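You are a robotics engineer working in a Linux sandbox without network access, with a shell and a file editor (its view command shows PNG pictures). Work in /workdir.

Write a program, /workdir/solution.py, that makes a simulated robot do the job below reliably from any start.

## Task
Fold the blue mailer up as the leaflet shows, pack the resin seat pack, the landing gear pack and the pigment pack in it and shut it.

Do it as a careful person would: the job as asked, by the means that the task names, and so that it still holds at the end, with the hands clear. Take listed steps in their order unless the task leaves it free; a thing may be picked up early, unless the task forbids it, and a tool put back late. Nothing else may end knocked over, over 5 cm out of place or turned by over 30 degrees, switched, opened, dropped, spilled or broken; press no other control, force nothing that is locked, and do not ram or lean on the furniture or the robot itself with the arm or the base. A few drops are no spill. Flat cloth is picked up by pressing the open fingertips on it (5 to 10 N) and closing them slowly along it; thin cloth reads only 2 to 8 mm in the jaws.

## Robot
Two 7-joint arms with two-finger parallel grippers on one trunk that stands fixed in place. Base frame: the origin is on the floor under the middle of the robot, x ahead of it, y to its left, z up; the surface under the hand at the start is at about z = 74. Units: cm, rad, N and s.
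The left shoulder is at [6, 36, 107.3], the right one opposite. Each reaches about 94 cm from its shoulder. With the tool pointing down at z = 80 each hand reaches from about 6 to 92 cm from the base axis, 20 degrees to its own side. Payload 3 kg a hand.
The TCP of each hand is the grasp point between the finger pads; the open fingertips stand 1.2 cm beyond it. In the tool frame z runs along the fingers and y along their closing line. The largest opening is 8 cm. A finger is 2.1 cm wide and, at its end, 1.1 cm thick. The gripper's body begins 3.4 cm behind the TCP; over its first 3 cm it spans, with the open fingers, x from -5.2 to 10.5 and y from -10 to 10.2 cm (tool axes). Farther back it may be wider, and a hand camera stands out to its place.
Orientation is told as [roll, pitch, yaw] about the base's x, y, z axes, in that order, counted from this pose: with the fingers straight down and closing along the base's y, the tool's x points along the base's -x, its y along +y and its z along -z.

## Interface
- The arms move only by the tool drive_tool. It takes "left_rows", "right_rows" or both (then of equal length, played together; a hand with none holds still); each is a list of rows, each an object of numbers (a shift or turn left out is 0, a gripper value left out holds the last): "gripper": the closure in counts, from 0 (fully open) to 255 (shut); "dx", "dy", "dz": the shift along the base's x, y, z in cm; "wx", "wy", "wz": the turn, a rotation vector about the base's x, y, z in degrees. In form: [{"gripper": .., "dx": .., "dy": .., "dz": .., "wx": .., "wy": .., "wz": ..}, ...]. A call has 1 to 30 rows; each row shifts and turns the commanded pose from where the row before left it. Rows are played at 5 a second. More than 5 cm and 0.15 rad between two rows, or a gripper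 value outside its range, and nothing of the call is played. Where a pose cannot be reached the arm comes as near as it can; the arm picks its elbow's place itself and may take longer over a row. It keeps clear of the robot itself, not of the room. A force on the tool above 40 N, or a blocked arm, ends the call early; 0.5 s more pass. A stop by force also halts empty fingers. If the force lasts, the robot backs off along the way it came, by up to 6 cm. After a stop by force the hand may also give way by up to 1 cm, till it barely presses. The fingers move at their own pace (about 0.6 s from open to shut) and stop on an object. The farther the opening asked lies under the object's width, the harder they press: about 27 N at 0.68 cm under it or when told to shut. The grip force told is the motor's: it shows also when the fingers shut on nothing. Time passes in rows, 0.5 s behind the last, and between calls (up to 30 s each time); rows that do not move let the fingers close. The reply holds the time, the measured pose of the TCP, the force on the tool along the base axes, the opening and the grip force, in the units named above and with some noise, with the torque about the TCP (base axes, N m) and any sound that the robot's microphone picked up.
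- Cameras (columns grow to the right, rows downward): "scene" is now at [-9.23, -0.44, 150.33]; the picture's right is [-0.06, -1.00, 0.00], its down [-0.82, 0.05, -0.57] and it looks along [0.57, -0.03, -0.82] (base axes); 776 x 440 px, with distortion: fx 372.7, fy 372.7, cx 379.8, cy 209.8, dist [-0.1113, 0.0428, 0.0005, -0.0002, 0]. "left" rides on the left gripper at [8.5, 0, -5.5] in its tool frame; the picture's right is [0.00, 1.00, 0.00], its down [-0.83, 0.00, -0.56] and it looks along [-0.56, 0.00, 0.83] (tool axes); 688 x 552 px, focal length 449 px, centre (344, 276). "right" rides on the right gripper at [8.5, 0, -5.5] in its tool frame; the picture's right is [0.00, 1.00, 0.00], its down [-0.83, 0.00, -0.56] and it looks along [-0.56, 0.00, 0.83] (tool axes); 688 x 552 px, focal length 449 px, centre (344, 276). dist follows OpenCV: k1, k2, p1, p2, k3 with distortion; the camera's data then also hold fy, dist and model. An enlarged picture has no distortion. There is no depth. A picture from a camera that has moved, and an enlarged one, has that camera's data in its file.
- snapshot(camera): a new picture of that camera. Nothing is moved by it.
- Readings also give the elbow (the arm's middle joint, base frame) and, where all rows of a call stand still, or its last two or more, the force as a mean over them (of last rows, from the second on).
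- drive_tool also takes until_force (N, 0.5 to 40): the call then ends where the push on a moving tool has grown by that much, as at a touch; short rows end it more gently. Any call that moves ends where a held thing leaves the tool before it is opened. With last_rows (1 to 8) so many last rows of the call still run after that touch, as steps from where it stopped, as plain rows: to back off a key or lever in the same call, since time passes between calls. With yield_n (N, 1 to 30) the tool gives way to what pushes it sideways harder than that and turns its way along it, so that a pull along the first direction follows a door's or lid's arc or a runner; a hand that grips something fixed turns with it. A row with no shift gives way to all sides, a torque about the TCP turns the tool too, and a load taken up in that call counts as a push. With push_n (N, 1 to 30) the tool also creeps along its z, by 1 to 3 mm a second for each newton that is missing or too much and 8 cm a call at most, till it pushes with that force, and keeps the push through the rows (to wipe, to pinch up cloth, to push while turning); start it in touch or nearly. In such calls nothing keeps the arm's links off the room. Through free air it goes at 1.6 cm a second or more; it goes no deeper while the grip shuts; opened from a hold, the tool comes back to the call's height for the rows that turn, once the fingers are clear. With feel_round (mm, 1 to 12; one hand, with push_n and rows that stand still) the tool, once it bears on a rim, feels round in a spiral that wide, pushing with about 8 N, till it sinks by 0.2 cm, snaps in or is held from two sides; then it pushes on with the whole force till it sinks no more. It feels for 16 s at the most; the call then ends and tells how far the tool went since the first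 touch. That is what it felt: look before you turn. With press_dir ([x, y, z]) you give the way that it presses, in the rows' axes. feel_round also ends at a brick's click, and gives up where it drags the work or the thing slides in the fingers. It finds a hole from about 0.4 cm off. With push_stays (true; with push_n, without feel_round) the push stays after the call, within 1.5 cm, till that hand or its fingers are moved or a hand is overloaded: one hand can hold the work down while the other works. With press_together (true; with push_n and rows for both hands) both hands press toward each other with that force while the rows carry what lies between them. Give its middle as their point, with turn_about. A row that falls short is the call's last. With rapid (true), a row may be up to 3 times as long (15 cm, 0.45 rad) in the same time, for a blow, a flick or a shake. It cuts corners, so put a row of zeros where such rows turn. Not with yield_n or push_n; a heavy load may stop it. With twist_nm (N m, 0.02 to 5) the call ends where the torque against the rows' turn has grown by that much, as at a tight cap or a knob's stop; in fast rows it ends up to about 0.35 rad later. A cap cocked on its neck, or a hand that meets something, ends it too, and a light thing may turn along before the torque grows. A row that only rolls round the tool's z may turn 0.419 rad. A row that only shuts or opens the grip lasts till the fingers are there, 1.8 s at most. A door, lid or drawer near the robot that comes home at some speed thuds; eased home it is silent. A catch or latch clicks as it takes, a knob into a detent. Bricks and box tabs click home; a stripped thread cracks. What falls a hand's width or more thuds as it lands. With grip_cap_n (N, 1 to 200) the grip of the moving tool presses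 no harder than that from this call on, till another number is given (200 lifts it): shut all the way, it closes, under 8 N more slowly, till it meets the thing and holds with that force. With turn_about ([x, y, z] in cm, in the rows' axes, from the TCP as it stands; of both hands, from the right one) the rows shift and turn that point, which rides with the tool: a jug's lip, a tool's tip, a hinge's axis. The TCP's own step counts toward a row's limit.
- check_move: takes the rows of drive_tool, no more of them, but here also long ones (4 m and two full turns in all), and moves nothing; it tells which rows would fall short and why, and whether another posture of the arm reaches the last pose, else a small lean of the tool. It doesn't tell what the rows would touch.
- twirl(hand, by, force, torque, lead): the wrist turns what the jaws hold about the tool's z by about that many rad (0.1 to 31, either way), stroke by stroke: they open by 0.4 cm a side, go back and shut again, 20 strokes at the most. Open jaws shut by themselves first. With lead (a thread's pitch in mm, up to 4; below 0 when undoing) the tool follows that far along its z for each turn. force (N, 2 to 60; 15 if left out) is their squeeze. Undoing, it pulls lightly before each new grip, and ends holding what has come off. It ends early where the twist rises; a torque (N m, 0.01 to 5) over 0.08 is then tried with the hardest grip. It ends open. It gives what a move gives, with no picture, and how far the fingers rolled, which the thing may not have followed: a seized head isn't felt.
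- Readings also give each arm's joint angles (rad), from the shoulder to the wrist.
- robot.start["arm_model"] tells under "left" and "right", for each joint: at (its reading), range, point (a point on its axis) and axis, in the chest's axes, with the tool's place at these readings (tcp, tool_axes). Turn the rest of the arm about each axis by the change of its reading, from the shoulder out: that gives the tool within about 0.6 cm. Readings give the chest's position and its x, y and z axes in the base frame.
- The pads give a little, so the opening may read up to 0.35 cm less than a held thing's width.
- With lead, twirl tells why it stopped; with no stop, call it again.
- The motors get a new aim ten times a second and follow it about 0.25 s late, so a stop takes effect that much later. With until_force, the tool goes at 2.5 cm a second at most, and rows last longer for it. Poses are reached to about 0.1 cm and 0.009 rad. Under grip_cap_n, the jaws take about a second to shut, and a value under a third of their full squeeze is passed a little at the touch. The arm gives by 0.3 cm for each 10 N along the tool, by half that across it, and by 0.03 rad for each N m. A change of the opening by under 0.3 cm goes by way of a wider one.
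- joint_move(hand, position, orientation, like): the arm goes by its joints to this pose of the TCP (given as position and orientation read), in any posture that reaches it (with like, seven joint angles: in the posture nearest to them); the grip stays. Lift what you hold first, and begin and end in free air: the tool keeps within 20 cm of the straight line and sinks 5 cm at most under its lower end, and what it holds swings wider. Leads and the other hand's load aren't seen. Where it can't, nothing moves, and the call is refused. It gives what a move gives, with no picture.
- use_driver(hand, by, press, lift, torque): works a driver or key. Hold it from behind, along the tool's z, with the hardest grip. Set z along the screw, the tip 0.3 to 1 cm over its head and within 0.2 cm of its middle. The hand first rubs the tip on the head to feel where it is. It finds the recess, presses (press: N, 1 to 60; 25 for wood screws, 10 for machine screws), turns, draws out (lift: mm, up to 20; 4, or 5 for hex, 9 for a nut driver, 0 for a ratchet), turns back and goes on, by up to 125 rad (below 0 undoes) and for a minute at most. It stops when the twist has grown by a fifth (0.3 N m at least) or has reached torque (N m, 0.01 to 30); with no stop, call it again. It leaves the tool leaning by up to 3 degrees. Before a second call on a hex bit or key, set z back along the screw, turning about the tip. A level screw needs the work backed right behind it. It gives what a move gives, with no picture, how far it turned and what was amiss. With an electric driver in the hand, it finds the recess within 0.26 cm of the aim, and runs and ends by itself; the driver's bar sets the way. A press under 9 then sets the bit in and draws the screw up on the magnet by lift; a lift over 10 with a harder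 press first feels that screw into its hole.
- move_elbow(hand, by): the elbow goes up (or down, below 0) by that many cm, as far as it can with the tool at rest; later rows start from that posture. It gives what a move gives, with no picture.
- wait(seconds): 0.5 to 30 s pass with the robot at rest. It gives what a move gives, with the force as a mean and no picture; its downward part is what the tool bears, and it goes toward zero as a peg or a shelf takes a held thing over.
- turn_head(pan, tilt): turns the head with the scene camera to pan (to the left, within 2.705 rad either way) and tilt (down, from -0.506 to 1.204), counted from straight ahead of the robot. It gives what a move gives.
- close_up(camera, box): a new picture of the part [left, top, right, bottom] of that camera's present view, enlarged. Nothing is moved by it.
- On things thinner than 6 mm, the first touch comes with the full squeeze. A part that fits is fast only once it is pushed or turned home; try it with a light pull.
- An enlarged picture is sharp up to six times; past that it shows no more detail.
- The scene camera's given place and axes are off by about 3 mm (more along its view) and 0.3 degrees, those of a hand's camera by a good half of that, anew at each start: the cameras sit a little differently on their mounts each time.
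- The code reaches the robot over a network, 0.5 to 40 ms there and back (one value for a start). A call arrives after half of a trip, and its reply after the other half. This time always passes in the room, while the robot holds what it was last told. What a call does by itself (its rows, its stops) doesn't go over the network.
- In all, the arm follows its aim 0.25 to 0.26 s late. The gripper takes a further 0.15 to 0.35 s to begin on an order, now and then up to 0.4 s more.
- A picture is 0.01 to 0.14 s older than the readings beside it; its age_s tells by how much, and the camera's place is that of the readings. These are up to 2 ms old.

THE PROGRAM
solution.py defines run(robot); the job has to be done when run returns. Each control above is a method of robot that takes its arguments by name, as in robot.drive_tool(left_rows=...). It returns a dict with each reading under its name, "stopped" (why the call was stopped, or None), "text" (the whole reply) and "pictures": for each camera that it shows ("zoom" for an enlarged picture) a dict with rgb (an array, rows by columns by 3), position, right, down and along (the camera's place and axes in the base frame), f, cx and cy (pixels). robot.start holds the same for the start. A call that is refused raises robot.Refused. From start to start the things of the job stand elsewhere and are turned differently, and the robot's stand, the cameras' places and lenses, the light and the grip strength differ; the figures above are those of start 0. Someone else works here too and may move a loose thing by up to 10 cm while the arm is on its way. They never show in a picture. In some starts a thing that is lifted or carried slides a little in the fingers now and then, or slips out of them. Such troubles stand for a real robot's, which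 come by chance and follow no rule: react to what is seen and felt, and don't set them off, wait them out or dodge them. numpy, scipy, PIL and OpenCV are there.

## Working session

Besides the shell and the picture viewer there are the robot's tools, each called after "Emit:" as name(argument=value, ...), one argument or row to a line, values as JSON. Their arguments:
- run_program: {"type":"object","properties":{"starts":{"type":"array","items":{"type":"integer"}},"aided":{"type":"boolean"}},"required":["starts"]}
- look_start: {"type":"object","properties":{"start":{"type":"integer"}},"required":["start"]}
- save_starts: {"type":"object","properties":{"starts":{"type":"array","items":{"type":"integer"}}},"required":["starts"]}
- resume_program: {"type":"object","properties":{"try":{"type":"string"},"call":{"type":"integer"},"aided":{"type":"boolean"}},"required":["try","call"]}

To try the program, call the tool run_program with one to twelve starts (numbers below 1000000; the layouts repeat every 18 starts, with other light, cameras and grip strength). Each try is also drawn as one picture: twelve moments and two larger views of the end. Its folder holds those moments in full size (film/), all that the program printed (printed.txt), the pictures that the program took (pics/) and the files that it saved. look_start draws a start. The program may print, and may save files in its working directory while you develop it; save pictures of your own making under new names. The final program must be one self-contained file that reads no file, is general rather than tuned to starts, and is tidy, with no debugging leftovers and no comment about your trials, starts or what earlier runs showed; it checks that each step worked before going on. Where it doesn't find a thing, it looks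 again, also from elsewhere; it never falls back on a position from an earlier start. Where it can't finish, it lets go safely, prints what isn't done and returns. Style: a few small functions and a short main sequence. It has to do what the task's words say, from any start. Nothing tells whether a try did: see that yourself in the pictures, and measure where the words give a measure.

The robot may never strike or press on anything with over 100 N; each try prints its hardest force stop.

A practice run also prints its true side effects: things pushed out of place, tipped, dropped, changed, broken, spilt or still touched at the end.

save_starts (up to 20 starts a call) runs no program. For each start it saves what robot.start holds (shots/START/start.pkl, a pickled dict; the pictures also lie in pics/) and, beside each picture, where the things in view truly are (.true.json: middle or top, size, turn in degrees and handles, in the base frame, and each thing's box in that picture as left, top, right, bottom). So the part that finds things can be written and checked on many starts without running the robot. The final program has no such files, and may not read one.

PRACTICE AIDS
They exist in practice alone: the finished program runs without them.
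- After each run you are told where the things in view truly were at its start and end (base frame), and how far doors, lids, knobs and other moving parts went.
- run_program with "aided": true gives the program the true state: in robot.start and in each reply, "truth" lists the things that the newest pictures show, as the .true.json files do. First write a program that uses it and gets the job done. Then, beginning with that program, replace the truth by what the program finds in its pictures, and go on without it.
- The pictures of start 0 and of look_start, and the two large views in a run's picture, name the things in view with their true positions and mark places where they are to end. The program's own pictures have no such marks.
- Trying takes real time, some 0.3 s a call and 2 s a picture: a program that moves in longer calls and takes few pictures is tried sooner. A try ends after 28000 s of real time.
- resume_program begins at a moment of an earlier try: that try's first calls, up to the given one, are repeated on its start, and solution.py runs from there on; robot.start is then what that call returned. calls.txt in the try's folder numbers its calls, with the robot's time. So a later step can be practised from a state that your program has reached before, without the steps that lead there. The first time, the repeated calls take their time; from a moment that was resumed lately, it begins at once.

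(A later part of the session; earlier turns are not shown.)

View /workdir/pics/s.png

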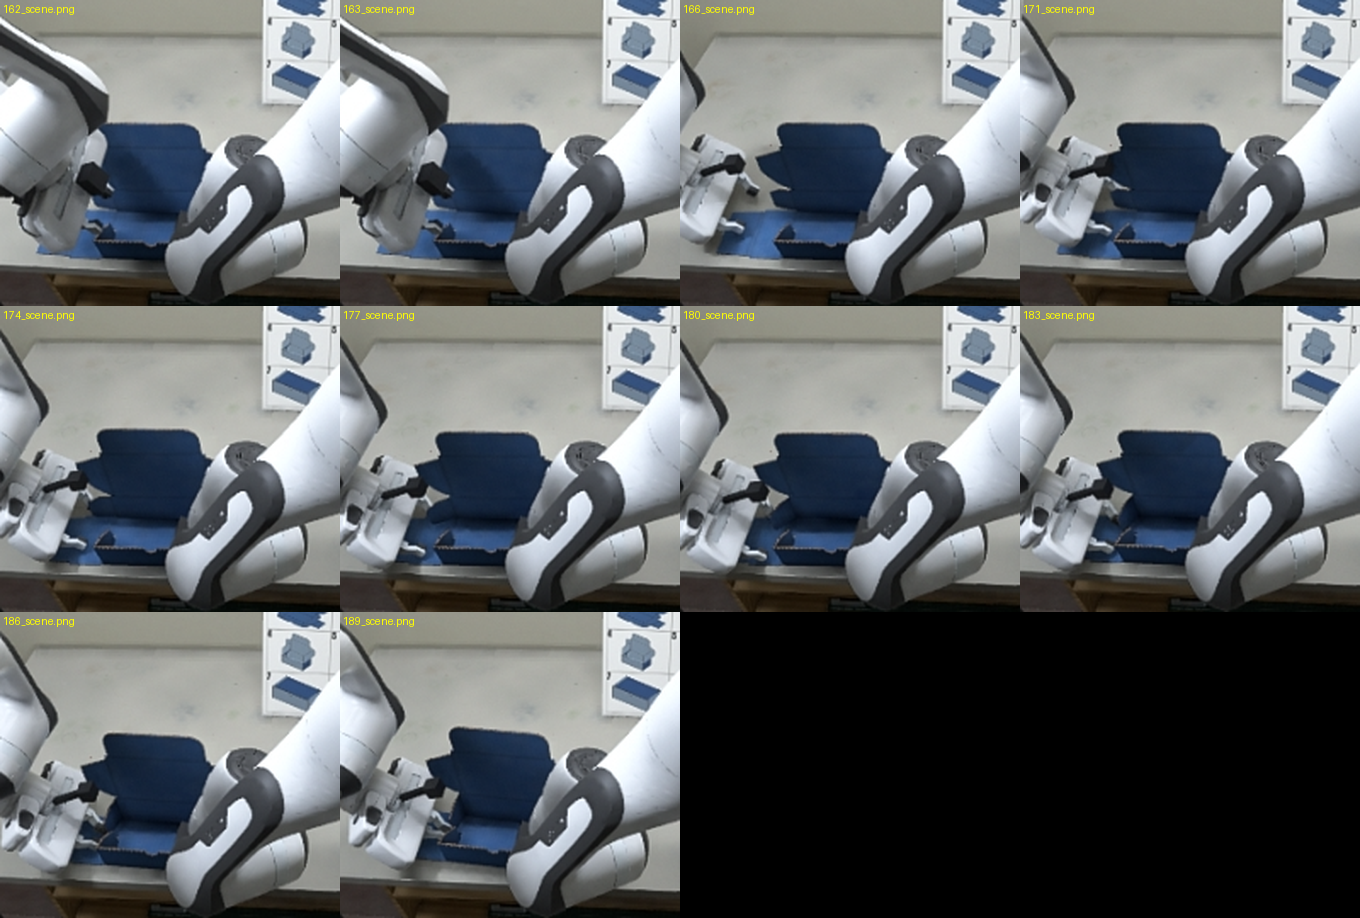

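```bash
cd /workdir; ls; ls dev; wc -l dev/*.py
```

```text
__pycache__
dev
pics
runs
sheet.py
shots
solution.py
start0
c1.py
c2.py
c3.py
c4.py
c5.py
c6.py
chk.py
core.py
dbg.py
dry.py
e1.py
e2.py
e3.py
e4.py
e5.py
e6.py
e7.py
fold.py
geo.py
kin.py
lib.py
m1.py
m2.py
m3.py
m4.py
m5.py
m6.py
m7.py
m8.py
m9.py
mk.sh
q.py
s.py
states.py
t.py
top.py
view.py
    8 dev/c1.py
   11 dev/c2.py
    8 dev/c3.py
    7 dev/c4.py
    7 dev/c5.py
    6 dev/c6.py
   68 dev/chk.py
  191 dev/core.py
   54 dev/dbg.py
   61 dev/dry.py
   24 dev/e1.py
   35 dev/e2.py
   33 dev/e3.py
   28 dev/e4.py
   35 dev/e5.py
   41 dev/e6.py
   20 dev/e7.py
  164 dev/fold.py
  107 dev/geo.py
   38 dev/kin.py
   59 dev/lib.py
   19 dev/m1.py
   14 dev/m2.py
   21 dev/m3.py
   18 dev/m4.py
   22 dev/m5.py
   12 dev/m6.py
   12 dev/m7.py
   20 dev/m8.py
   30 dev/m9.py
    6 dev/q.py
    8 dev/s.py
    4 dev/states.py
   12 dev/t.py
   12 dev/top.py
   24 dev/view.py
 1239 total
```

```bash
cd /workdir; cat dev/core.py dev/dbg.py dev/fold.py dev/m9.py
```

```text
import numpy as np
import cv2
from scipy.spatial.transform import Rotation

TABLE = 74.0
SIDE = {"left": 1, "right": -1}
OTHER = {"left": "right", "right": "left"}
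DOWN = np.diag([-1.0, 1.0, -1.0])


class Failed(Exception):
    """A step did not work."""


# ---------------------------------------------------------------- poses
# A pose is [x, y, z, lean toward x, lean toward y, yaw], in cm and degrees.

def vec(*values):
    return np.array(values, float)


def turn_z(degrees):
    return Rotation.from_euler("z", degrees, degrees=True).as_matrix()


def axes(pose):
    lean = Rotation.from_rotvec([-pose[4], pose[3], 0], degrees=True).as_matrix()
    return lean @ turn_z(pose[5]) @ DOWN


def pose_of(point, lean=(0, 0), yaw=0, tip=(0, 0, 1.2)):
    """The pose that puts the tool's point `tip` at `point`."""
    pose = vec(*point, *lean, yaw)
    pose[:3] -= axes(pose) @ tip
    return pose


def pose_from(position, turn):
    up = turn.apply([0, 0, 1])
    lean = up[:2] / np.sinc(np.arccos(min(up[2], 1)) / np.pi)
    spin = Rotation.from_rotvec([lean[1], -lean[0], 0]) * turn
    return vec(*position, *np.degrees(lean), spin.as_rotvec(degrees=True)[2])


def closure(opening):
    return float(np.clip(255 * (1 - opening / 8), 0, 255))


class Frame:
    """A level frame on the table; with side -1 it is mirrored left to right."""

    def __init__(self, x, y, yaw, side=1):
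        self.origin, self.yaw, self.side = vec(x, y, TABLE), yaw, side
        self.axes = turn_z(yaw) @ np.diag([1, side, 1])

    def mirrored(self, hand):
        return Frame(*self.origin[:2], self.yaw, SIDE[hand])

    def point(self, *local):
        return self.origin + self.axes @ local

    def local(self, point):
        return (point - self.origin) @ self.axes

    def pose(self, point, lean=(0, 0), yaw=0, tip=(0, 0, 1.2)):
        return pose_of(self.point(*point), self.axes[:2, :2] @ lean,
                       self.yaw + self.side * yaw, vec(*tip) * [1, self.side, 1])

    def turned(self, pose, degrees, pivot):
        """The pose turned by a rotation vector about a point, both in this frame."""
        turn = self.axes @ Rotation.from_rotvec(degrees, degrees=True).as_matrix() @ self.axes.T
        pivot = self.point(*pivot)
        return pose_from(pivot + turn @ (pose[:3] - pivot), Rotation.from_matrix(turn @ axes(pose) @ DOWN))

    def pitched(self, pose, degrees, x, z):
        """The pose turned about the frame's cross line through (x, z), its top toward +x."""
        return self.turned(pose, (0, degrees, 0), (x, 0, z))


def raised(pose, height):
    return pose + [0, 0, height, 0, 0, 0]


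# ---------------------------------------------------------------- arms

class Arms:
    """Drives the hands through absolute poses and keeps the latest readings."""

    def __init__(self, robot):
        self.robot, self.reading = robot, robot.start
        self.aim = {hand: self.pose(hand) for hand in SIDE}

    def call(self, name, **arguments):
        reply = getattr(self.robot, name)(**arguments)
        if "left_position" in reply:
            self.reading = reply
        return reply

    def pose(self, hand):
        return pose_from(self.reading[hand + "_position"],
                         Rotation.from_euler("xyz", self.reading[hand + "_orientation"]))

    def force(self, hand):
        return vec(*self.reading[hand + "_force"])

    def width(self, hand):
        return self.reading[hand + "_width"]

    def move(self, paths, step=4.0, opening=None, still=0, touch=False, **options):
        """Play a list of poses (or one pose) for each hand; tells whether the move was stopped."""
        paths = {hand: np.vstack([self.aim[hand], path]) for hand, path in paths.items()}
        legs = np.abs([np.diff(path, axis=0) for path in paths.values()])
        turns = np.linalg.norm(legs[..., 3:5], axis=2) + legs[..., 5]
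        sizes = np.maximum(np.linalg.norm(legs[..., :3], axis=2) / step, turns / min(8.4, 5 * step)).max(axis=0)
        times = np.concatenate([[0]] + [leg + np.arange(1, count + 1) / count for leg, count
                                        in enumerate(np.maximum(1, np.ceil(sizes - 1e-6)))])
        if sizes[-1] * step > 1.5 < step:
            times = np.insert(times, -1, times[-1] - vec(0.4, 0.1) * (times[-1] - times[-2]))
        times = np.append(times, [times[-1]] * still)
        dense = {hand: np.column_stack([np.interp(times, np.arange(len(path)), column) for column in path.T])
                 for hand, path in paths.items()}
        for first in range(0, len(times) - 1, 30):
            parts = {hand: poses[first:first + 31] for hand, poses in dense.items()}
            rows = {hand + "_rows": self.rows(poses, opening) for hand, poses in parts.items()}
            stopped = self.call("drive_tool", **rows, **options)["stopped"]
            self.aim.update({hand: poses[-1] for hand, poses in parts.items()})
            if stopped:
                resting = {hand: self.aim[hand] for hand in SIDE if hand not in paths}
                self.aim = {hand: self.pose(hand) for hand in SIDE}
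                if not touch:
                    raise Failed("a move was stopped: " + stopped)
                if resting:
                    self.move(resting, step=0.3)
                return True
        for hand in paths:
            miss = self.pose(hand) - self.aim[hand]
            if np.linalg.norm(miss[:3]) > 1.6 or np.linalg.norm(miss[3:]) > 7:
                self.aim[hand] = self.pose(hand)
                raise Failed("the %s hand fell short of its pose %s" % (hand, miss.round(1)))
        return False

    @staticmethod
    def rows(poses, opening):
        rows = []
        openings = [None] * len(poses) if opening is None else np.linspace(*np.resize(opening, 2), len(poses))
        for before, after, opening in zip(poses, poses[1:], openings[1:]):
            turn = Rotation.from_matrix(axes(after) @ axes(before).T).as_rotvec(degrees=True)
            rows.append(dict(zip(("dx", "dy", "dz", "wx", "wy", "wz"), map(float, [*(after - before)[:3], *turn]))))
            if opening is not None:
                rows[-1]["gripper"] = closure(opening)
        return rows

    def go(self, hand, *poses, **options):
        return self.move({hand: np.array(poses)}, **options)

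    def grip(self, hand, opening, **options):
        self.go(hand, self.aim[hand], opening=opening, **options)

    def rise(self, hand, height):
        if self.aim[hand][2] < TABLE + height:
            self.go(hand, raised(self.aim[hand], TABLE + height - self.aim[hand][2]))

    def fly(self, hand, *poses, height=14, opening=None):
        """Go to the first pose by way of free air above it, then on through the others."""
        level = max(TABLE + height, poses[0][2], self.aim[hand][2])
        self.go(hand, *(raised(pose, level - pose[2]) for pose in (self.aim[hand], poses[0])), *poses, opening=opening)

    def park(self, hand):
        """Take the hand out of the way and unwind its arm to the posture that it began in."""
        self.rise(hand, 26)
        x, y, z, *_, yaw = self.aim[hand]
        self.go(hand, vec(max(x, 48), y + 8 * SIDE[hand], z, 0, 0, yaw / 2))
        self.call("joint_move", hand=hand, position=[48, 52 if hand == "left" else -20, TABLE + 28],
                  orientation=[0, 0, 0], like=list(self.robot.start[hand + "_joint angles"]))
        self.aim[hand] = self.pose(hand)

    def bear(self, hand, newtons):
        """From near a touch, press down with about this force and keep it."""
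        self.go(hand, self.aim[hand], still=2)
        for _ in range(10):
            force = self.force(hand)[2]
            if abs(newtons - force) < 0.12 * newtons + 0.7:
                return
            drop, step = (np.clip(0.033 * (newtons - force), -0.5, 0.5), 0.25) if force > 1.5 else (0.25, 0.09)
            self.go(hand, raised(self.aim[hand], -drop), step=step, still=2, touch=True)
        raise Failed("the %s hand found nothing to bear on" % hand)

    def wait(self, seconds):
        self.call("wait", seconds=seconds)




LOG = open('log.txt', 'w')
np.set_printoptions(precision=2, suppress=True, linewidth=200)
TRUTH = {}
NCALL = [0]
_call = Arms.call
def _counted(self, name, **k):
    NCALL[0] += 1
    r = _call(self, name, **k)
    for t in r.get('truth') or []: TRUTH[t['name']] = t
    return r
Arms.call = _counted
def log(*a): print(NCALL[0], *a, file=LOG, flush=True)
SHORT = {'front wall':'F','back wall':'B','lid':'lid','outer wall':'o','wall top':'t','inner wall':'i','front ear':'fe','back ear':'be','lid wing':'w'}
def angles(names=None):
    out = []
    for k, t in TRUTH.items():
        if 'now' in t and (names is None or k in names) and abs(t['now']) > 1.5:
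            k = k.replace('blue mailer ', ''); s = ''
            for p in ('left ', 'right '):
                if k.startswith(p): s = p[0].upper(); k = k[len(p):]
            out.append('%s%s=%d' % (s, SHORT.get(k, k), round(t['now'])))
    return ' '.join(sorted(out))
def show(arms, tag, cam='scene'):
    r = arms.call('snapshot', camera=cam); m = TRUTH.get('blue mailer')
    seen = [t['name'] for t in r.get('truth') or []]
    if 'blue mailer back wall' not in seen:
        for c in ('right', 'left'):
            seen += [t['name'] for t in arms.call('snapshot', camera=c).get('truth') or []]
            if 'blue mailer back wall' in seen: break
    log(tag, '|', angles(seen), '|', *((m['centre'], m['yaw'], m['tilt']) if 'blue mailer' in seen else ()), 'FL', arms.force('left').round(0), 'FR', arms.force('right').round(0), 'w %.2f %.2f' % (arms.width('left'), arms.width('right')), *tight(arms))
def true_box(arms):
    arms.call('snapshot', camera='scene'); m = TRUTH['blue mailer']
    t = TRUTH.get('blue mailer front wall')
    yaw = (m['yaw'] + 90 + 90) % 180 - 90
    return Frame(*m['centre'][:2], yaw)
def guarded(fn, robot):
    arms = Arms(robot)
    try: fn(arms)
    except Failed as e:
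        log('FAILED', e); log([l for l in arms.reading['text'].split('\n') if not l.startswith(('left_','right_','time','chest','head','truth'))][:4], arms.reading['left_joint angles'], arms.reading['right_joint angles'], arms.pose('left'), arms.pose('right'), arms.force('left'), arms.force('right'))
def run(robot): guarded(main, robot)
def said(arms):
    t = [l for l in arms.reading['text'].split('\n') if not l.startswith(('left','right','time','chest','head','truth','stops so'))]
    if t: log(t)
def tight(arms):
    lo, hi = np.array([-2.86, -1.73, -2.86, 0.1, -2.86, -0.58, -3.65]), np.array([2.86, 1.73, 2.86, 3.04, 2.86, 3.12, 2.08]); out = []
    for h in SIDE:
        q = np.array(arms.reading[h + '_joint angles']); lo, hi = np.array(arms.robot.start['arm_model'][h]['range']).T; m = np.minimum(q - lo, hi - q)
        if m.min() < .25: out.append('%s j%d %.2f' % (h[0].upper(), m.argmin() + 1, m.min()))
    if arms.reading['right_elbow'][1] < -42: out.append('Relbow %.0f' % arms.reading['right_elbow'][1])
    return out
EDGE = 39.3; DRY = False; BOX = [None]
# ---------------------------------------------------------------- folding
# The box's frame lies under the middle of its base: x runs toward the lid, y to the left.

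BACK, END, MID = 5.15, 9.8, 0.15        # the creases round the base, and half the card's thickness


def span(first, last, step=10):
    return np.linspace(first, last, 2 + int(abs(last - first) / step))


def polar(degrees, along, across=0.0):
    """The point that lies `along` a panel turned by so many degrees, and `across` behind it."""
    c, s = np.cos(np.radians(degrees)), np.sin(np.radians(degrees))
    return along * c + across * s, along * s - across * c


def wall_grip(box, hand, angle, y=6.8):
    pose = box.mirrored(hand).pose((-BACK, y, 2.6), lean=(0, 22), yaw=-90)
    return box.pitched(pose, angle - 90, -BACK, MID)


def flap_grip(box, hand, angle):
    pose = box.mirrored(hand).pose((BACK, 5.4, 17.2), lean=(0, 62), yaw=90)
    return box.pitched(pose, 90 - angle, BACK, MID)


def fold_front_wall(arms, box):
    def under(angle):
        reach, depth = np.interp(angle, [55, 60, 150], [5.8, 5.0, 4.4]), np.interp(angle, [0, 25, 55, 60], [2.4, 1.4, 0.7, 0])
        x, z = polar(angle, reach, MID)
        lean = np.interp(angle, [90, 130, 160], [-35, -30, -25]), np.interp(angle, [0, 50, 130], [0, -10, -24])
        return box.pose((-BACK - x, np.interp(angle, [30, 95, 135], [-4, -6, -7.8]), MID + z), lean, 90, tip=(0, 4, 1.2 - depth))

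    low = raised(under(0), -1)
    arms.fly("right", low - [2.5, 0, 0, 0, 0, 0], opening=8, height=9)
    arms.go("right", low, step=1)
    arms.fly("left", box.pose((0.5, 3.5, 1.0), lean=(20, 17)), opening=0, height=16)
    arms.bear("left", 29); show(arms, 'held')
    arms.go("right", *map(under, span(0, 148, 5)), step=1)
    press_on(arms, "right", map(under, range(152, 166, 4)), 10); show(arms, 'front over')
    arms.go("right", *map(under, span(148, 60)), step=1); show(arms, 'front back'); log(arms.reading['right_joint angles'])
    arms.go("left", arms.aim["left"] + [1, 1, 1.5, 0, 0, 0], arms.aim["left"] + [3, 12, 4, 0, 0, 0])
    arms.park("left")
    arms.park("right")


def fold_front_ear(arms, box, hand):
    def behind(angle):
        y, x = polar(angle, 3.3, 1.2)
        pose = box.mirrored(hand).pose((x - BACK, 9.45 + y, 2.6), (0, 22), -90, tip=(0, 3.05, 1.2))
        return box.pitched(pose, -6, -BACK, MID)

    arms.fly(hand, behind(-45), opening=5, height=9)
    arms.go(hand, *map(behind, span(-45, 150, 15)), step=1.2); show(arms, 'ear150')
    arms.go(hand, wall_grip(box, hand, 84), step=1)
    arms.grip(hand, 0)
    arms.wait(4); show(arms, 'ear pinched')


def leave_front_wall(arms, box, hand):
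    arms.grip(hand, 5)
    aside = wall_grip(box, hand, 88, y=2.5)
    arms.go(hand, aside, step=1.5); show(arms, 'aside')
    arms.go(hand, aside + [2.45, 0, 0, 0, 0, 0], step=0.8, still=2); show(arms, 'upright')
    arms.go(hand, aside, step=0.8)
    arms.rise(hand, 14)


def raise_lid(arms, box):
    """Rock the blank over the table's edge, slip a finger under the flap and lift."""
    def under(angle, y=6.8):
        x, z = polar(angle, 17.6)
        return box.pose((BACK + x, y, MID + z), (9, 37), 66, tip=(0.9, 0, 1.2))

    arms.fly("right", box.pose((-6.1, -3, 0.9), yaw=90), opening=6.6)
    arms.bear("right", 26)
    held = arms.aim["right"]
    arms.fly("left", under(8, 11), opening=0); show(arms, 'held')
    arms.go("right", box.pitched(raised(held, 0.65), -14, -6, 0), step=1); show(arms, 'rocked')
    arms.go("left", under(8), step=1.5); show(arms, 'under')
    arms.go("right", held, step=1); show(arms, 'down')
    arms.go("left", *map(under, span(8, 90)), step=2); arms.wait(6); show(arms, 'lid up')
    arms.go("left", *map(under, span(90, 33)), under(33, 14), step=2); show(arms, 'lid rest')
    arms.rise("left", 24)
    arms.rise("right", 6)


def press_on(arms, hand, path, seconds):
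    """Follow the poses till the card pushes back hard, stay, and tell how many were taken."""
    for count, pose in enumerate(path, 1):
        arms.go(hand, pose, step=0.4, still=3, touch=True); log(count, arms.force(hand))
        if np.linalg.norm(arms.force(hand)) > 12:
            break
    arms.wait(seconds)
    return count


def fold_back_wall(arms, box):
    def behind(angle, reach=19.0):
        reach, depth = (20.85, 2) if angle < 80 else (reach, 0)
        x, z = polar(angle, reach, MID)
        return box.pose((BACK + x, 0, MID + z), (np.interp(angle, [60, 120], [0, 22]), 6), tip=(0.9, 0, 1.2 - depth))

    arms.fly("right", box.pose((0, -19.3, 1.6), (0, -18), 90), opening=6.4)
    arms.bear("right", 28)
    arms.fly("left", behind(35) + [2, 0, 0, 0, 0, 0], opening=0, height=22); show(arms, 'behind')
    arms.go("left", *map(behind, span(35, 132)), step=2); show(arms, 'back132')
    arms.go("left", behind(132, 4.8), step=2); show(arms, 'slid')
    press_on(arms, "left", [behind(angle, 4.8) for angle in range(138, 164, 4)], 15); show(arms, 'pressed')
    arms.go("left", *[behind(angle, 4.8) for angle in span(135, 112)], behind(112, 19), *map(behind, span(112, 70)), step=1.5); show(arms, 'back rest')
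    arms.rise("left", 24)
    arms.go("left", box.pose((9, 26, 23)), box.pose((-2, 24, 10), (0, 22), -60))
    arms.rise("right", 9)
    arms.go("right", arms.aim["right"] + [-7, 0, 0, 0, 0, 0])


def fold_back_ear(arms, box, hand):
    """The fingers begin wide open, which keeps the hand's camera in front of the lid's wing."""
    def behind(angle):
        y, x = polar(angle, 3.4, 1.1)
        opening = np.interp(angle, [60, 105], [7, 0])
        return box.mirrored(hand).pose((BACK - x, 9.45 + y, 1.5), (0, 44), 90, tip=(0, -opening / 2, 1.2))

    arms.fly(hand, behind(-15) + [0, 5 * SIDE[hand], 0.5, 0, 0, 0], opening=7, height=8)
    arms.go(hand, *map(behind, span(-15, 60, 15)), step=1.2); show(arms, 'be60')
    arms.go(hand, *map(behind, span(60, 105, 15)), step=0.6, opening=(7, 0)); show(arms, 'be105')
    arms.go(hand, *map(behind, span(105, 122)), step=0.8)
    arms.wait(4); show(arms, 'be122')
    arms.go(hand, behind(105), behind(105) + [0, 8 * SIDE[hand], 1, 0, 0, 0], step=1.5); show(arms, 'be out')


def raise_side(arms, box, hand):
    side, holder = box.mirrored(hand), OTHER[hand]

    def under(angle):
        reach, depth = (12.0, 1.6) if angle < 46 else (10.4, 0)
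        y, z = polar(angle, reach, MID)
        return side.pose((-2.8, END + y, MID + z), (0, 44), 90, tip=(0.9, 0, 1.2 - depth))

    held = arms.aim[holder]
    leant = box.pitched(held, -12, -BACK, MID)
    arms.fly(hand, under(14) + [0, 4.5 * SIDE[hand], 0, 0, 0, 0], height=6)
    arms.go(holder, leant, side.turned(leant, (9, 0, 0), (0, -22, 0)), step=1.5); show(arms, 'lifted')
    arms.go(hand, under(14), step=1.5)
    arms.go(holder, leant, step=1); show(arms, 'down')
    arms.go(hand, *map(under, span(14, 60)), step=1.2); show(arms, 'side60')
    arms.go(hand, *map(under, span(60, 87)), step=1.2); show(arms, 'side87')
    arms.go(hand, straddle(side, 10.3, 10.2, 0, 20, 1.1), step=1.5); show(arms, 'turned')
    arms.go(holder, box.pitched(held, 6, -BACK, MID), step=1); show(arms, 'upright')


def straddle(side, y, z, opening, lean, back=0):
    return side.pose((-0.9, y, z), (0, lean), tip=(0, -opening / 2 - back, 1.2))


def roll_side(arms, box, hand):
    side = box.mirrored(hand)
    arms.go(hand, straddle(side, 10.3, 10.2, 4.5, 20, 1.1), step=0.5, opening=(0, 4.5)); show(arms, 'opened')
    for b in (110, 135, 160):
        y, z = polar(b, 4.1); arms.go(hand, straddle(side, 9.7 + y, 6.15 + z, 4.5, 18, 1.1), step=.8, still=2); show(arms, 'over%d' % b)
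    for y, z, w, lean in ((6.6, 6.2, 4.5, 15), (6.6, 4.5, 4, 6), (7, 2.8, 3.2, 0), (7.6, 1.9, 2.5, 0), (8.4, 1.8, 1.6, 0)):
        arms.go(hand, straddle(side, y, z, w, lean), step=.6, still=2, opening=w); show(arms, 'roll%s' % z); said(arms)
    arms.go(hand, straddle(side, 8.95, 1.8, 1, 0), step=.6, still=4, opening=0); said(arms); show(arms, 'shut')
    arms.grip(hand, 4); arms.rise(hand, 14); show(arms, 'free')
def pull(arms, box, goal):
    def at(f, h, x, z): return f.mirrored(h).pose((x, 19, z), tip=(.9, 0, 1.2))
    arms.move({h: [at(box, h, 5.6, 12), at(box, h, 5.6, 1)] for h in SIDE}, opening=0)
    z = {}
    for h in SIDE:
        arms.go(h, at(box, h, 5.6, 0.4), step=.3); arms.bear(h, 3); z[h] = arms.aim[h][2] - 1.2 - TABLE; log(h, z[h], arms.pose(h), arms.force(h))
    arms.move({h: at(goal, h, 4.7, z[h]) for h in SIDE}, step=.6)
    arms.move({h: [at(goal, h, 5.5, 1), at(goal, h, 5.5, 14)] for h in SIDE}); show(arms, 'pulled')
def main(arms):
    edge = EDGE
    box = true_box(arms)
    pull(arms, box, Frame(edge + 6.0, box.origin[1], 0))
    raise_lid(arms, true_box(arms))
    fold_front_wall(arms, true_box(arms))
    box = true_box(arms)
    arms.fly('right', wall_grip(box, 'right', 84, 6), opening=5); arms.grip('right', 0)
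    new = BOX[0] = Frame(max(45, edge + 8), 27, 0)
    arms.go('right', raised(wall_grip(box, 'right', 80, 6), .7), raised(wall_grip(new, 'right', 80, 6), .7), wall_grip(new, 'right', 84, 6), step=1.5)
    arms.grip('right', 5); arms.rise('right', 14); show(arms, 'carried')
    fold_back_wall(arms, true_box(arms))
    box = true_box(arms)
    arms.fly('right', wall_grip(box, 'right', 84, 6), opening=5); arms.grip('right', 0); arms.bear('right', 15)
    fold_front_ear(arms, box, 'left'); arms.bear('left', 15)
    arms.grip('right', 5); arms.rise('right', 9)
    fold_front_ear(arms, box, 'right'); arms.bear('right', 15)
    arms.grip('left', 5); arms.rise('left', 14); show(arms, 'ears')
    box = true_box(arms)
    fold_back_ear(arms, box, 'left')
    raise_side(arms, box, 'left')
    roll_side(arms, box, 'left')
```

```bash
cd /workdir; cat dev/geo.py dev/q.py dev/dry.py dev/states.py dev/s.py dev/t.py dev/mk.sh; ls runs | tail -5
```

```text
import numpy as np, cv2
from scipy.spatial import ConvexHull
from lib import A,RX,RY,RZ,rot,unit,DOWN,frame
def mir(p): return [(x,-y) for x,y in p]
def sym(p): return p+mir(p)[::-1]
EAR=[(5.4,9.45),(5.4,13.7),(5.8,14.1),(9.1,14.1),(10.6,11.6),(10.72,9.45)]
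WING=[(11.2,8.7),(11.25,9.2),(11.65,10.2),(12.2,11.0),(13.1,11.9),(14.2,12.8),(15.3,13.55),(18.4,13.55),(20.1,8.7)]
PAN={'base':(None,None,None,sym([(-5.15,9.8),(5.15,9.8)])),
 'front':('base',A(-5.15,0,.15),A(0,1,0),sym([(-10.95,9.5),(-5.15,9.5)])),
 'back':('base',A(5.15,0,.15),A(0,-1,0),sym([(5.15,9.5),(10.95,9.5)])),
 'lid':('back',A(10.95,0,.15),A(0,-1,0),sym([(10.95,8.75),(20.85,8.75)])),
 'flap':('lid',A(20.85,0,.15),A(0,-1,0),sym([(20.85,8.3),(24,8.3),(25.3,7.7),(26,6.2)]))}
for s,n in ((1,'L'),(-1,'R')):
    m=lambda p:[(x,s*y) for x,y in p]; ax=A(s,0,0)
    PAN['fear'+n]=('front',A(0,s*9.45,.15),ax,m([(-x,y) for x,y in EAR]))
    PAN['bear'+n]=('back',A(0,s*9.45,.15),ax,m(EAR))
    PAN['wing'+n]=('lid',A(0,s*8.7,.15),ax,m(WING))
    PAN['outer'+n]=('base',A(0,s*9.8,.15),ax,m([(-5.3,9.8),(5.3,9.8),(5.3,15.65),(-5.3,15.65)]))
    PAN['top'+n]=('outer'+n,A(0,s*15.65,.15),ax,m([(-4.85,15.65),(4.85,15.65),(4.85,16.35),(-4.85,16.35)]))
    PAN['inner'+n]=('top'+n,A(0,s*16.35,.15),ax,m([(-4.85,16.35),(4.85,16.35),(4.55,21.8),(.9,21.8),(.8,22.1),(-.8,22.1),(-.9,21.8),(-4.55,21.8)]))
def sample(poly,h=.45):
    p=np.array(poly,np.float32); out=[]
    for a,b in zip(p,np.roll(p,-1,0)):
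        n=int(np.linalg.norm(b-a)/.3)+1; out+=[a+(b-a)*k/n for k in range(n)]
    for x in np.arange(p[:,0].min(),p[:,0].max(),h*1.5):
        for y in np.arange(p[:,1].min(),p[:,1].max(),h*1.5):
            if cv2.pointPolygonTest(p,(float(x),float(y)),False)>0: out.append((x,y))
    o=np.array(out,float); return np.c_[o,np.full(len(o),.15)]
PTS={k:sample(v[3]) for k,v in PAN.items()}
def xf(name,ang):
    par,piv,ax,_=PAN[name]
    if par is None: return np.eye(3),np.zeros(3)
    R,t=xf(par,ang); r=rot(ax,ang.get(name,0)); return R@r,R@(piv-r@piv)+t
def on(name,ang,x,y,z=0.0):
    R,t=xf(name,ang); return R@A(x,y,z)+t
def cloud(ang):
    out={}
    for k in PAN: R,t=xf(k,ang); out[k]=PTS[k]@R.T+t
    return out
def box(x,y,z): return np.array([(a,b,c) for a in x for b in y for c in z],float)
def ring(r,z,c=(0,0)): return np.array([(c[0]+r*np.cos(a),c[1]+r*np.sin(a),z) for a in np.arange(12)*np.pi/6])
_cam=box((-1.4,1.4),(-1.4,1.4),(-1.4,1.4))@RY(-34).T+A(9.0,0,-6.4)
FIX={'body':np.vstack([box((-1.9,1.9),(-9.6,9.7),(-3.4,)),box((-2.1,2.1),(-10.1,10.3),(-4.4,)),box((-2.1,2.1),(-9.5,9.5),(-11,)),ring(3.2,-9.3),ring(3.2,-10.5)]),
 'block':box((-5.2,-2.7),(-2.2,2.2),(-8.1,-4.4)),'cam':_cam,
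 'stalk':np.vstack([box((2.8,),(-.5,.5),(-9.8,-8.8)),box((8.3,),(-.5,.5),(-7.9,-6.9))]),
 'link7':np.vstack([ring(4.5,-10.6),ring(4.5,-17),ring(2.3,-10.6,(4.6,4.6)),ring(2.3,-13.5,(4.6,4.6))]),
 'link6':np.vstack([ring(4.8,-16),ring(4.8,-29)])}
class Part:
    def __init__(s,v):
        h=ConvexHull(v); s.v=v[h.vertices]; s.eq=np.unique(h.equations.round(5),axis=0); s.tri=v[h.simplices]
        e={tuple(sorted((a,b))) for t in h.simplices for a,b in zip(t,np.roll(t,1))}
        s.pts=np.vstack([np.linspace(v[a],v[b],int(np.linalg.norm(v[a]-v[b])/1.0)+2) for a,b in e])
        s.pts=np.unique((s.pts/.25).round()*.25,axis=0) if len(s.pts)>200 else s.pts
    def d(s,P): return (P@s.eq[:,:3].T+s.eq[:,3]).max(1)
FIXP={k:Part(v) for k,v in FIX.items()}
_F={}
def parts(w):
    w=round(w,1)
    if w not in _F:
        f=np.vstack([box((-.87,.87),(0,1.1),(1.2,)),box((-1.05,1.05),(0,2.55),(-3.4,-2.2))])+A(0,w/2,0)
        _F[w]=dict(FIXP,fp=Part(f),fm=Part(f*A(1,-1,1)))
    return _F[w]
def clear(p,R,w,cl,skip=()):
    """{(part,panel):distance}"""
    out={}
    for k,P in cl.items():
        Q=(P-p)@R
        for n,part in parts(w).items():
            if (n,k) in skip or (n in('fp','fm') and ('f',k) in skip): continue
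            out[n,k]=part.d(Q).min()-.15
    for n,part in parts(w).items():
        if n in('fp','fm') and ('f','table') in skip or ('all','table') in skip: continue
        out[n,'table']=(part.v@R[2]+p[2]).min()
    return out
def hh(h1,h2):
    out={}
    for a,b in ((h1,h2),(h2,h1)):
        for n,pa in parts(a[2]).items():
            Q=(pa.pts@a[1].T+a[0]-b[0])@b[1]
            for m,pb in parts(b[2]).items():
                k=(n,m) if a is h1 else (m,n); out[k]=min(out.get(k,99),pb.d(Q).min())
    return out
def worst(d,n=3): return ' '.join('%s/%s %.1f'%(k[0],k[1],v) for k,v in sorted(d.items(),key=lambda x:x[1])[:n])
def draw(ang,hands,az=200,el=30,size=420,scale=9,c=A(0,0,6)):
    f=-A(np.cos(np.radians(az))*np.cos(np.radians(el)),np.sin(np.radians(az))*np.cos(np.radians(el)),np.sin(np.radians(el)))
    r=unit(np.cross(f,[0,0,1])); d=np.cross(f,r); V=np.array([r,d,f])
    im=np.full((size,size,3),225,np.uint8); zb=np.full((size,size),1e9); yy,xx=np.mgrid[:size,:size]
    def face(P,col,edge=False):
        Q=(P-c)@V.T; uv=Q[:,:2]*scale+size/2
        n=np.cross(Q[1]-Q[0],Q[-1]-Q[0]); 
        if np.linalg.norm(n)<1e-9: return
        n=unit(n)
        if abs(n[2])<.01: return
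        m=np.zeros((size,size),np.uint8); cv2.fillPoly(m,[uv.round().astype(np.int32)],1)
        if edge: cv2.polylines(m,[uv.round().astype(np.int32)],True,2)
        ii=np.nonzero(m); z=Q[0,2]-(n[0]*((ii[1]-size/2)/scale-Q[0,0])+n[1]*((ii[0]-size/2)/scale-Q[0,1]))/n[2]
        z=np.clip(z,Q[:,2].min(),Q[:,2].max()); k=z<zb[ii]; jj=(ii[0][k],ii[1][k]); zb[jj]=z[k]
        im[jj]=np.where((m[jj]==2)[:,None],0,np.array(col)*(.55+.45*abs(n@unit([.3,.5,.8]))))
    for k in PAN:
        R,t=xf(k,ang); face(np.c_[PAN[k][3],np.full(len(PAN[k][3]),.15)]@R.T+t,(80,140,240),True)
    for i,(p,R,w) in enumerate(hands):
        for n,pa in parts(w).items():
            for t in pa.tri: face(t@R.T+p,(90,90,90) if n in('cam','block','stalk','fp','fm') else [(255,220,200),(200,255,210)][i])
    return im
def hand(az,tilt,spin):
    """tool axes: body leans by tilt toward azimuth az; spin: where the camera lies, about the vertical before leaning"""
    return rot([-np.sin(np.radians(az)),np.cos(np.radians(az)),0],tilt)@RZ(spin+180)@DOWN
from chk import *
from core import *
show=log=said=lambda *a,**k:None
exec(open('/workdir/dev/fold.py').read())
B=Frame(0,0,0)
NT=(('all','table'),)
"""dry run of solution.py: hand-hand, arm-arm, table and joint clearances per source line. dry.py [edge] [y]"""
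import sys,os,pickle,traceback; sys.path.insert(0,'/workdir/dev'); os.chdir('/tmp')
from chk import *
from scipy.spatial.transform import Rotation as Rot
G={}; exec(compile(open('/workdir/solution.py').read(),'solution.py','exec'),G)
S=pickle.load(open('/workdir/shots/13/start.pkl','rb'))
class Fake:
    class Refused(Exception): pass
    start=S
    def __init__(s):
        s.p={h:np.array(S[h+'_position'],float) for h in ARM}; s.R={h:DOWN.copy() for h in ARM}; s.w={h:8. for h in ARM}; s.q={h:np.array(S[h+'_joint angles']) for h in ARM}; s.t=0; s.n=0
    def read(s):
        r={'stopped':None,'text':'','truth':[],'pictures':{}}; s.n+=1
        for h in ARM: r.update({h+'_position':s.p[h].copy(),h+'_orientation':Rot.from_matrix(s.R[h]@DOWN).as_euler('xyz'),h+'_force':[0,0,20.],h+'_width':max(s.w[h],.3),h+'_joint angles':s.q[h]})
        return r
    def drive_tool(s,left_rows=None,right_rows=None,**k):
        rows={'left':left_rows,'right':right_rows}; n=len(left_rows or right_rows); bad={}; s.t+=n*.2+.5
        transit=any(x.name in('fly','rise','park') for x in traceback.extract_stack())
        def note(k,v,lim,txt):
            if v<lim and v<bad.get(k,(99,))[0]: bad[k]=(v,txt)
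        for i in range(n):
            for h,rs in rows.items():
                if not rs: continue
                r=rs[i]; d=A(*[r.get(c,0) for c in('dx','dy','dz')]); w=A(*[r.get(c,0) for c in('wx','wy','wz')])
                assert np.linalg.norm(d)<=5 and np.linalg.norm(w)<=8.59,(d,w)
                s.p[h]=s.p[h]+d; s.R[h]=Rot.from_rotvec(w,degrees=True).as_matrix()@s.R[h]
                if 'gripper' in r: s.w[h]=8*(1-r['gripper']/255)
                s.q[h],e=ARM[h].ik(s.p[h],s.R[h],s.q[h],10,0.03); m=ARM[h].margin(s.q[h])
                note(h[0]+'j',m.min()-(e>.3)*e,.12,'j%d'%(m.argmin()+1))
                if h=='right': note('elbow',ARM[h].fk(s.q[h])[2][3][1]+48,3,'')
                z={n_:(pa.v@s.R[h][2]+s.p[h][2]-74).min() for n_,pa in parts(s.w[h]).items() if n_ not in('fp','fm') and (pa.v@s.R[h][0]+s.p[h][0]).max()>EDGE}
                if z: note(h[0]+'table',min(z.values()),.7,min(z,key=z.get))
                if transit:
                    b=G['BOX'][0]; d=clear((s.p[h]-b.origin)@b.axes,b.axes.T@s.R[h],s.w[h],CL[0],(('all','table'),('f','base'),('f','innerR'),('f','innerL')))
                    k=min(d,key=d.get); note(h[0]+'card',d[k],.6,'/'.join(k)+' row %d/%d'%(i,n))
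            if i%2 and i<n-1: continue
            hs=[(s.p[h],s.R[h],s.w[h]) for h in ARM]
            if np.linalg.norm(hs[0][0]-hs[1][0])<34:
                d=hh(*hs); k=min(d,key=d.get); note('hh',d[k],1.5,'/'.join(k))
                b={h:balls(h,s.q[h]) for h in ARM}; bl,br=b['left'],b['right']
                note('arm',(np.linalg.norm(bl[:,None,:3]-br[None,:,:3],axis=2)-bl[:,3,None]-br[None,:,3]).min(),3,'aa')
                for h,o in(('left','right'),('right','left')):
                    P=np.vstack([pa.pts for k,pa in parts(s.w[o]).items() if k!='link6'])@s.R[o].T+s.p[o]
                    note('arm',(np.linalg.norm(b[h][:,None,:3]-P[None],axis=2)-b[h][:,3,None]).min(),3,h[0]+'arm')
        if bad:
            f=[x for x in traceback.extract_stack() if x.filename=='solution.py' and x.name not in('move','go','call','_counted','run','guarded','grip','fly','rise')]
            print('/'.join('%s:%d'%(x.name,x.lineno) for x in f[-2:]),' '.join('%s %.1f %s;'%(k,*v) for k,v in bad.items()))
        return s.read()
    def joint_move(s,hand,position,orientation,like=None):
        s.p[hand]=np.array(position); s.R[hand]=Rot.from_euler('xyz',orientation).as_matrix()@DOWN; s.q[hand],_=ARM[hand].ik(s.p[hand],s.R[hand],like,40,.03); return s.read()
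    def __getattr__(s,n): return lambda **k: s.read()
EDGE=float(sys.argv[1]) if len(sys.argv)>1 else 39.3; Y=float(sys.argv[2]) if len(sys.argv)>2 else 16
G['EDGE']=EDGE; G['DRY']=True; G['BOX']=[G['Frame'](EDGE+6,Y,0)]
G['Arms'].bear=lambda s,h,n: s.go(h,G['raised'](s.aim[h],-.3))
G['true_box']=lambda arms: G['BOX'][0]
ANG={}; CL=[cloud(ANG)]
exec(open('/workdir/dev/states.py').read())
def show(arms,tag,*a):
    if STATES.get(tag): ANG.update(STATES[tag].pop(0)); CL[0]=cloud(ANG)
G['show']=show
f=Fake(); G['main'](G['Arms'](f)); print('calls',f.n,'time',round(f.t))
# card state after each show() tag, for dry.py
STATES={'lid rest':[dict(back=46)],'front back':[dict(front=85,fearL=-11,fearR=-11)],'back rest':[dict(back=88,bearL=-13,bearR=-13)],
'ear pinched':[dict(fearL=104),dict(fearR=104)],'be out':[dict(bearL=62),dict(bearR=62)],
'shut':[dict(outerL=90,topL=90,innerL=90,fearL=90,bearL=90,front=90,back=90),dict(outerR=90,topR=90,innerR=90,fearR=90,bearR=90)]}
# contact sheet of the last run's pictures: s.py camera crop(l,t,r,b) cols width [first last]
import sys,glob; sys.path.insert(0,'/workdir')
from sheet import sheet
d=sorted(glob.glob('/workdir/runs/*'))[-1]
a=sys.argv[1:]; f=sorted(glob.glob(d+'/pics/*_%s.png'%a[0]))
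f=[x for x in f if '/000_' not in x]
if len(a)>4: f=eval('f[%s]'%a[4])
sheet(f,'/workdir/pics/s.png',int(a[2]),int(a[3]),eval(a[1]))
def main(arms):
    box = true_box(arms); hand = 'left'
    arms.aim['right'] = arms.pose('right'); 
    def behind(angle):
        y, x = polar(angle, 3.4, 1.1)
        opening = np.interp(angle, [60, 105], [7, 0])
        return box.mirrored(hand).pose((BACK - x, 9.45 + y, 1.5), (0, 44), 90, tip=(0, -opening / 2, 1.2))
    def tell(tag):
        show(arms, tag); arms.call('snapshot', camera='left'); log({k[12:]: box.local(t['centre']).round(1) for k, t in TRUTH.items() if k[12:] in ('tuck flap', 'right back ear')})
    arms.fly(hand, behind(-15) + [0, 5 * SIDE[hand], 0.5, 0, 0, 0], opening=7, height=8); tell('out')
    for a in (-15, 15, 40, 60, 75, 90, 105):
        arms.go(hand, behind(a), step=1, opening=float(np.interp(a, [60, 105], [7, 0]))); tell(a)
#!/bin/bash
cd /workdir; cat "$@" > solution.py; python3 -m py_compile solution.py
053_start13
054_start13
055_start13
056_start13
057_start13
```

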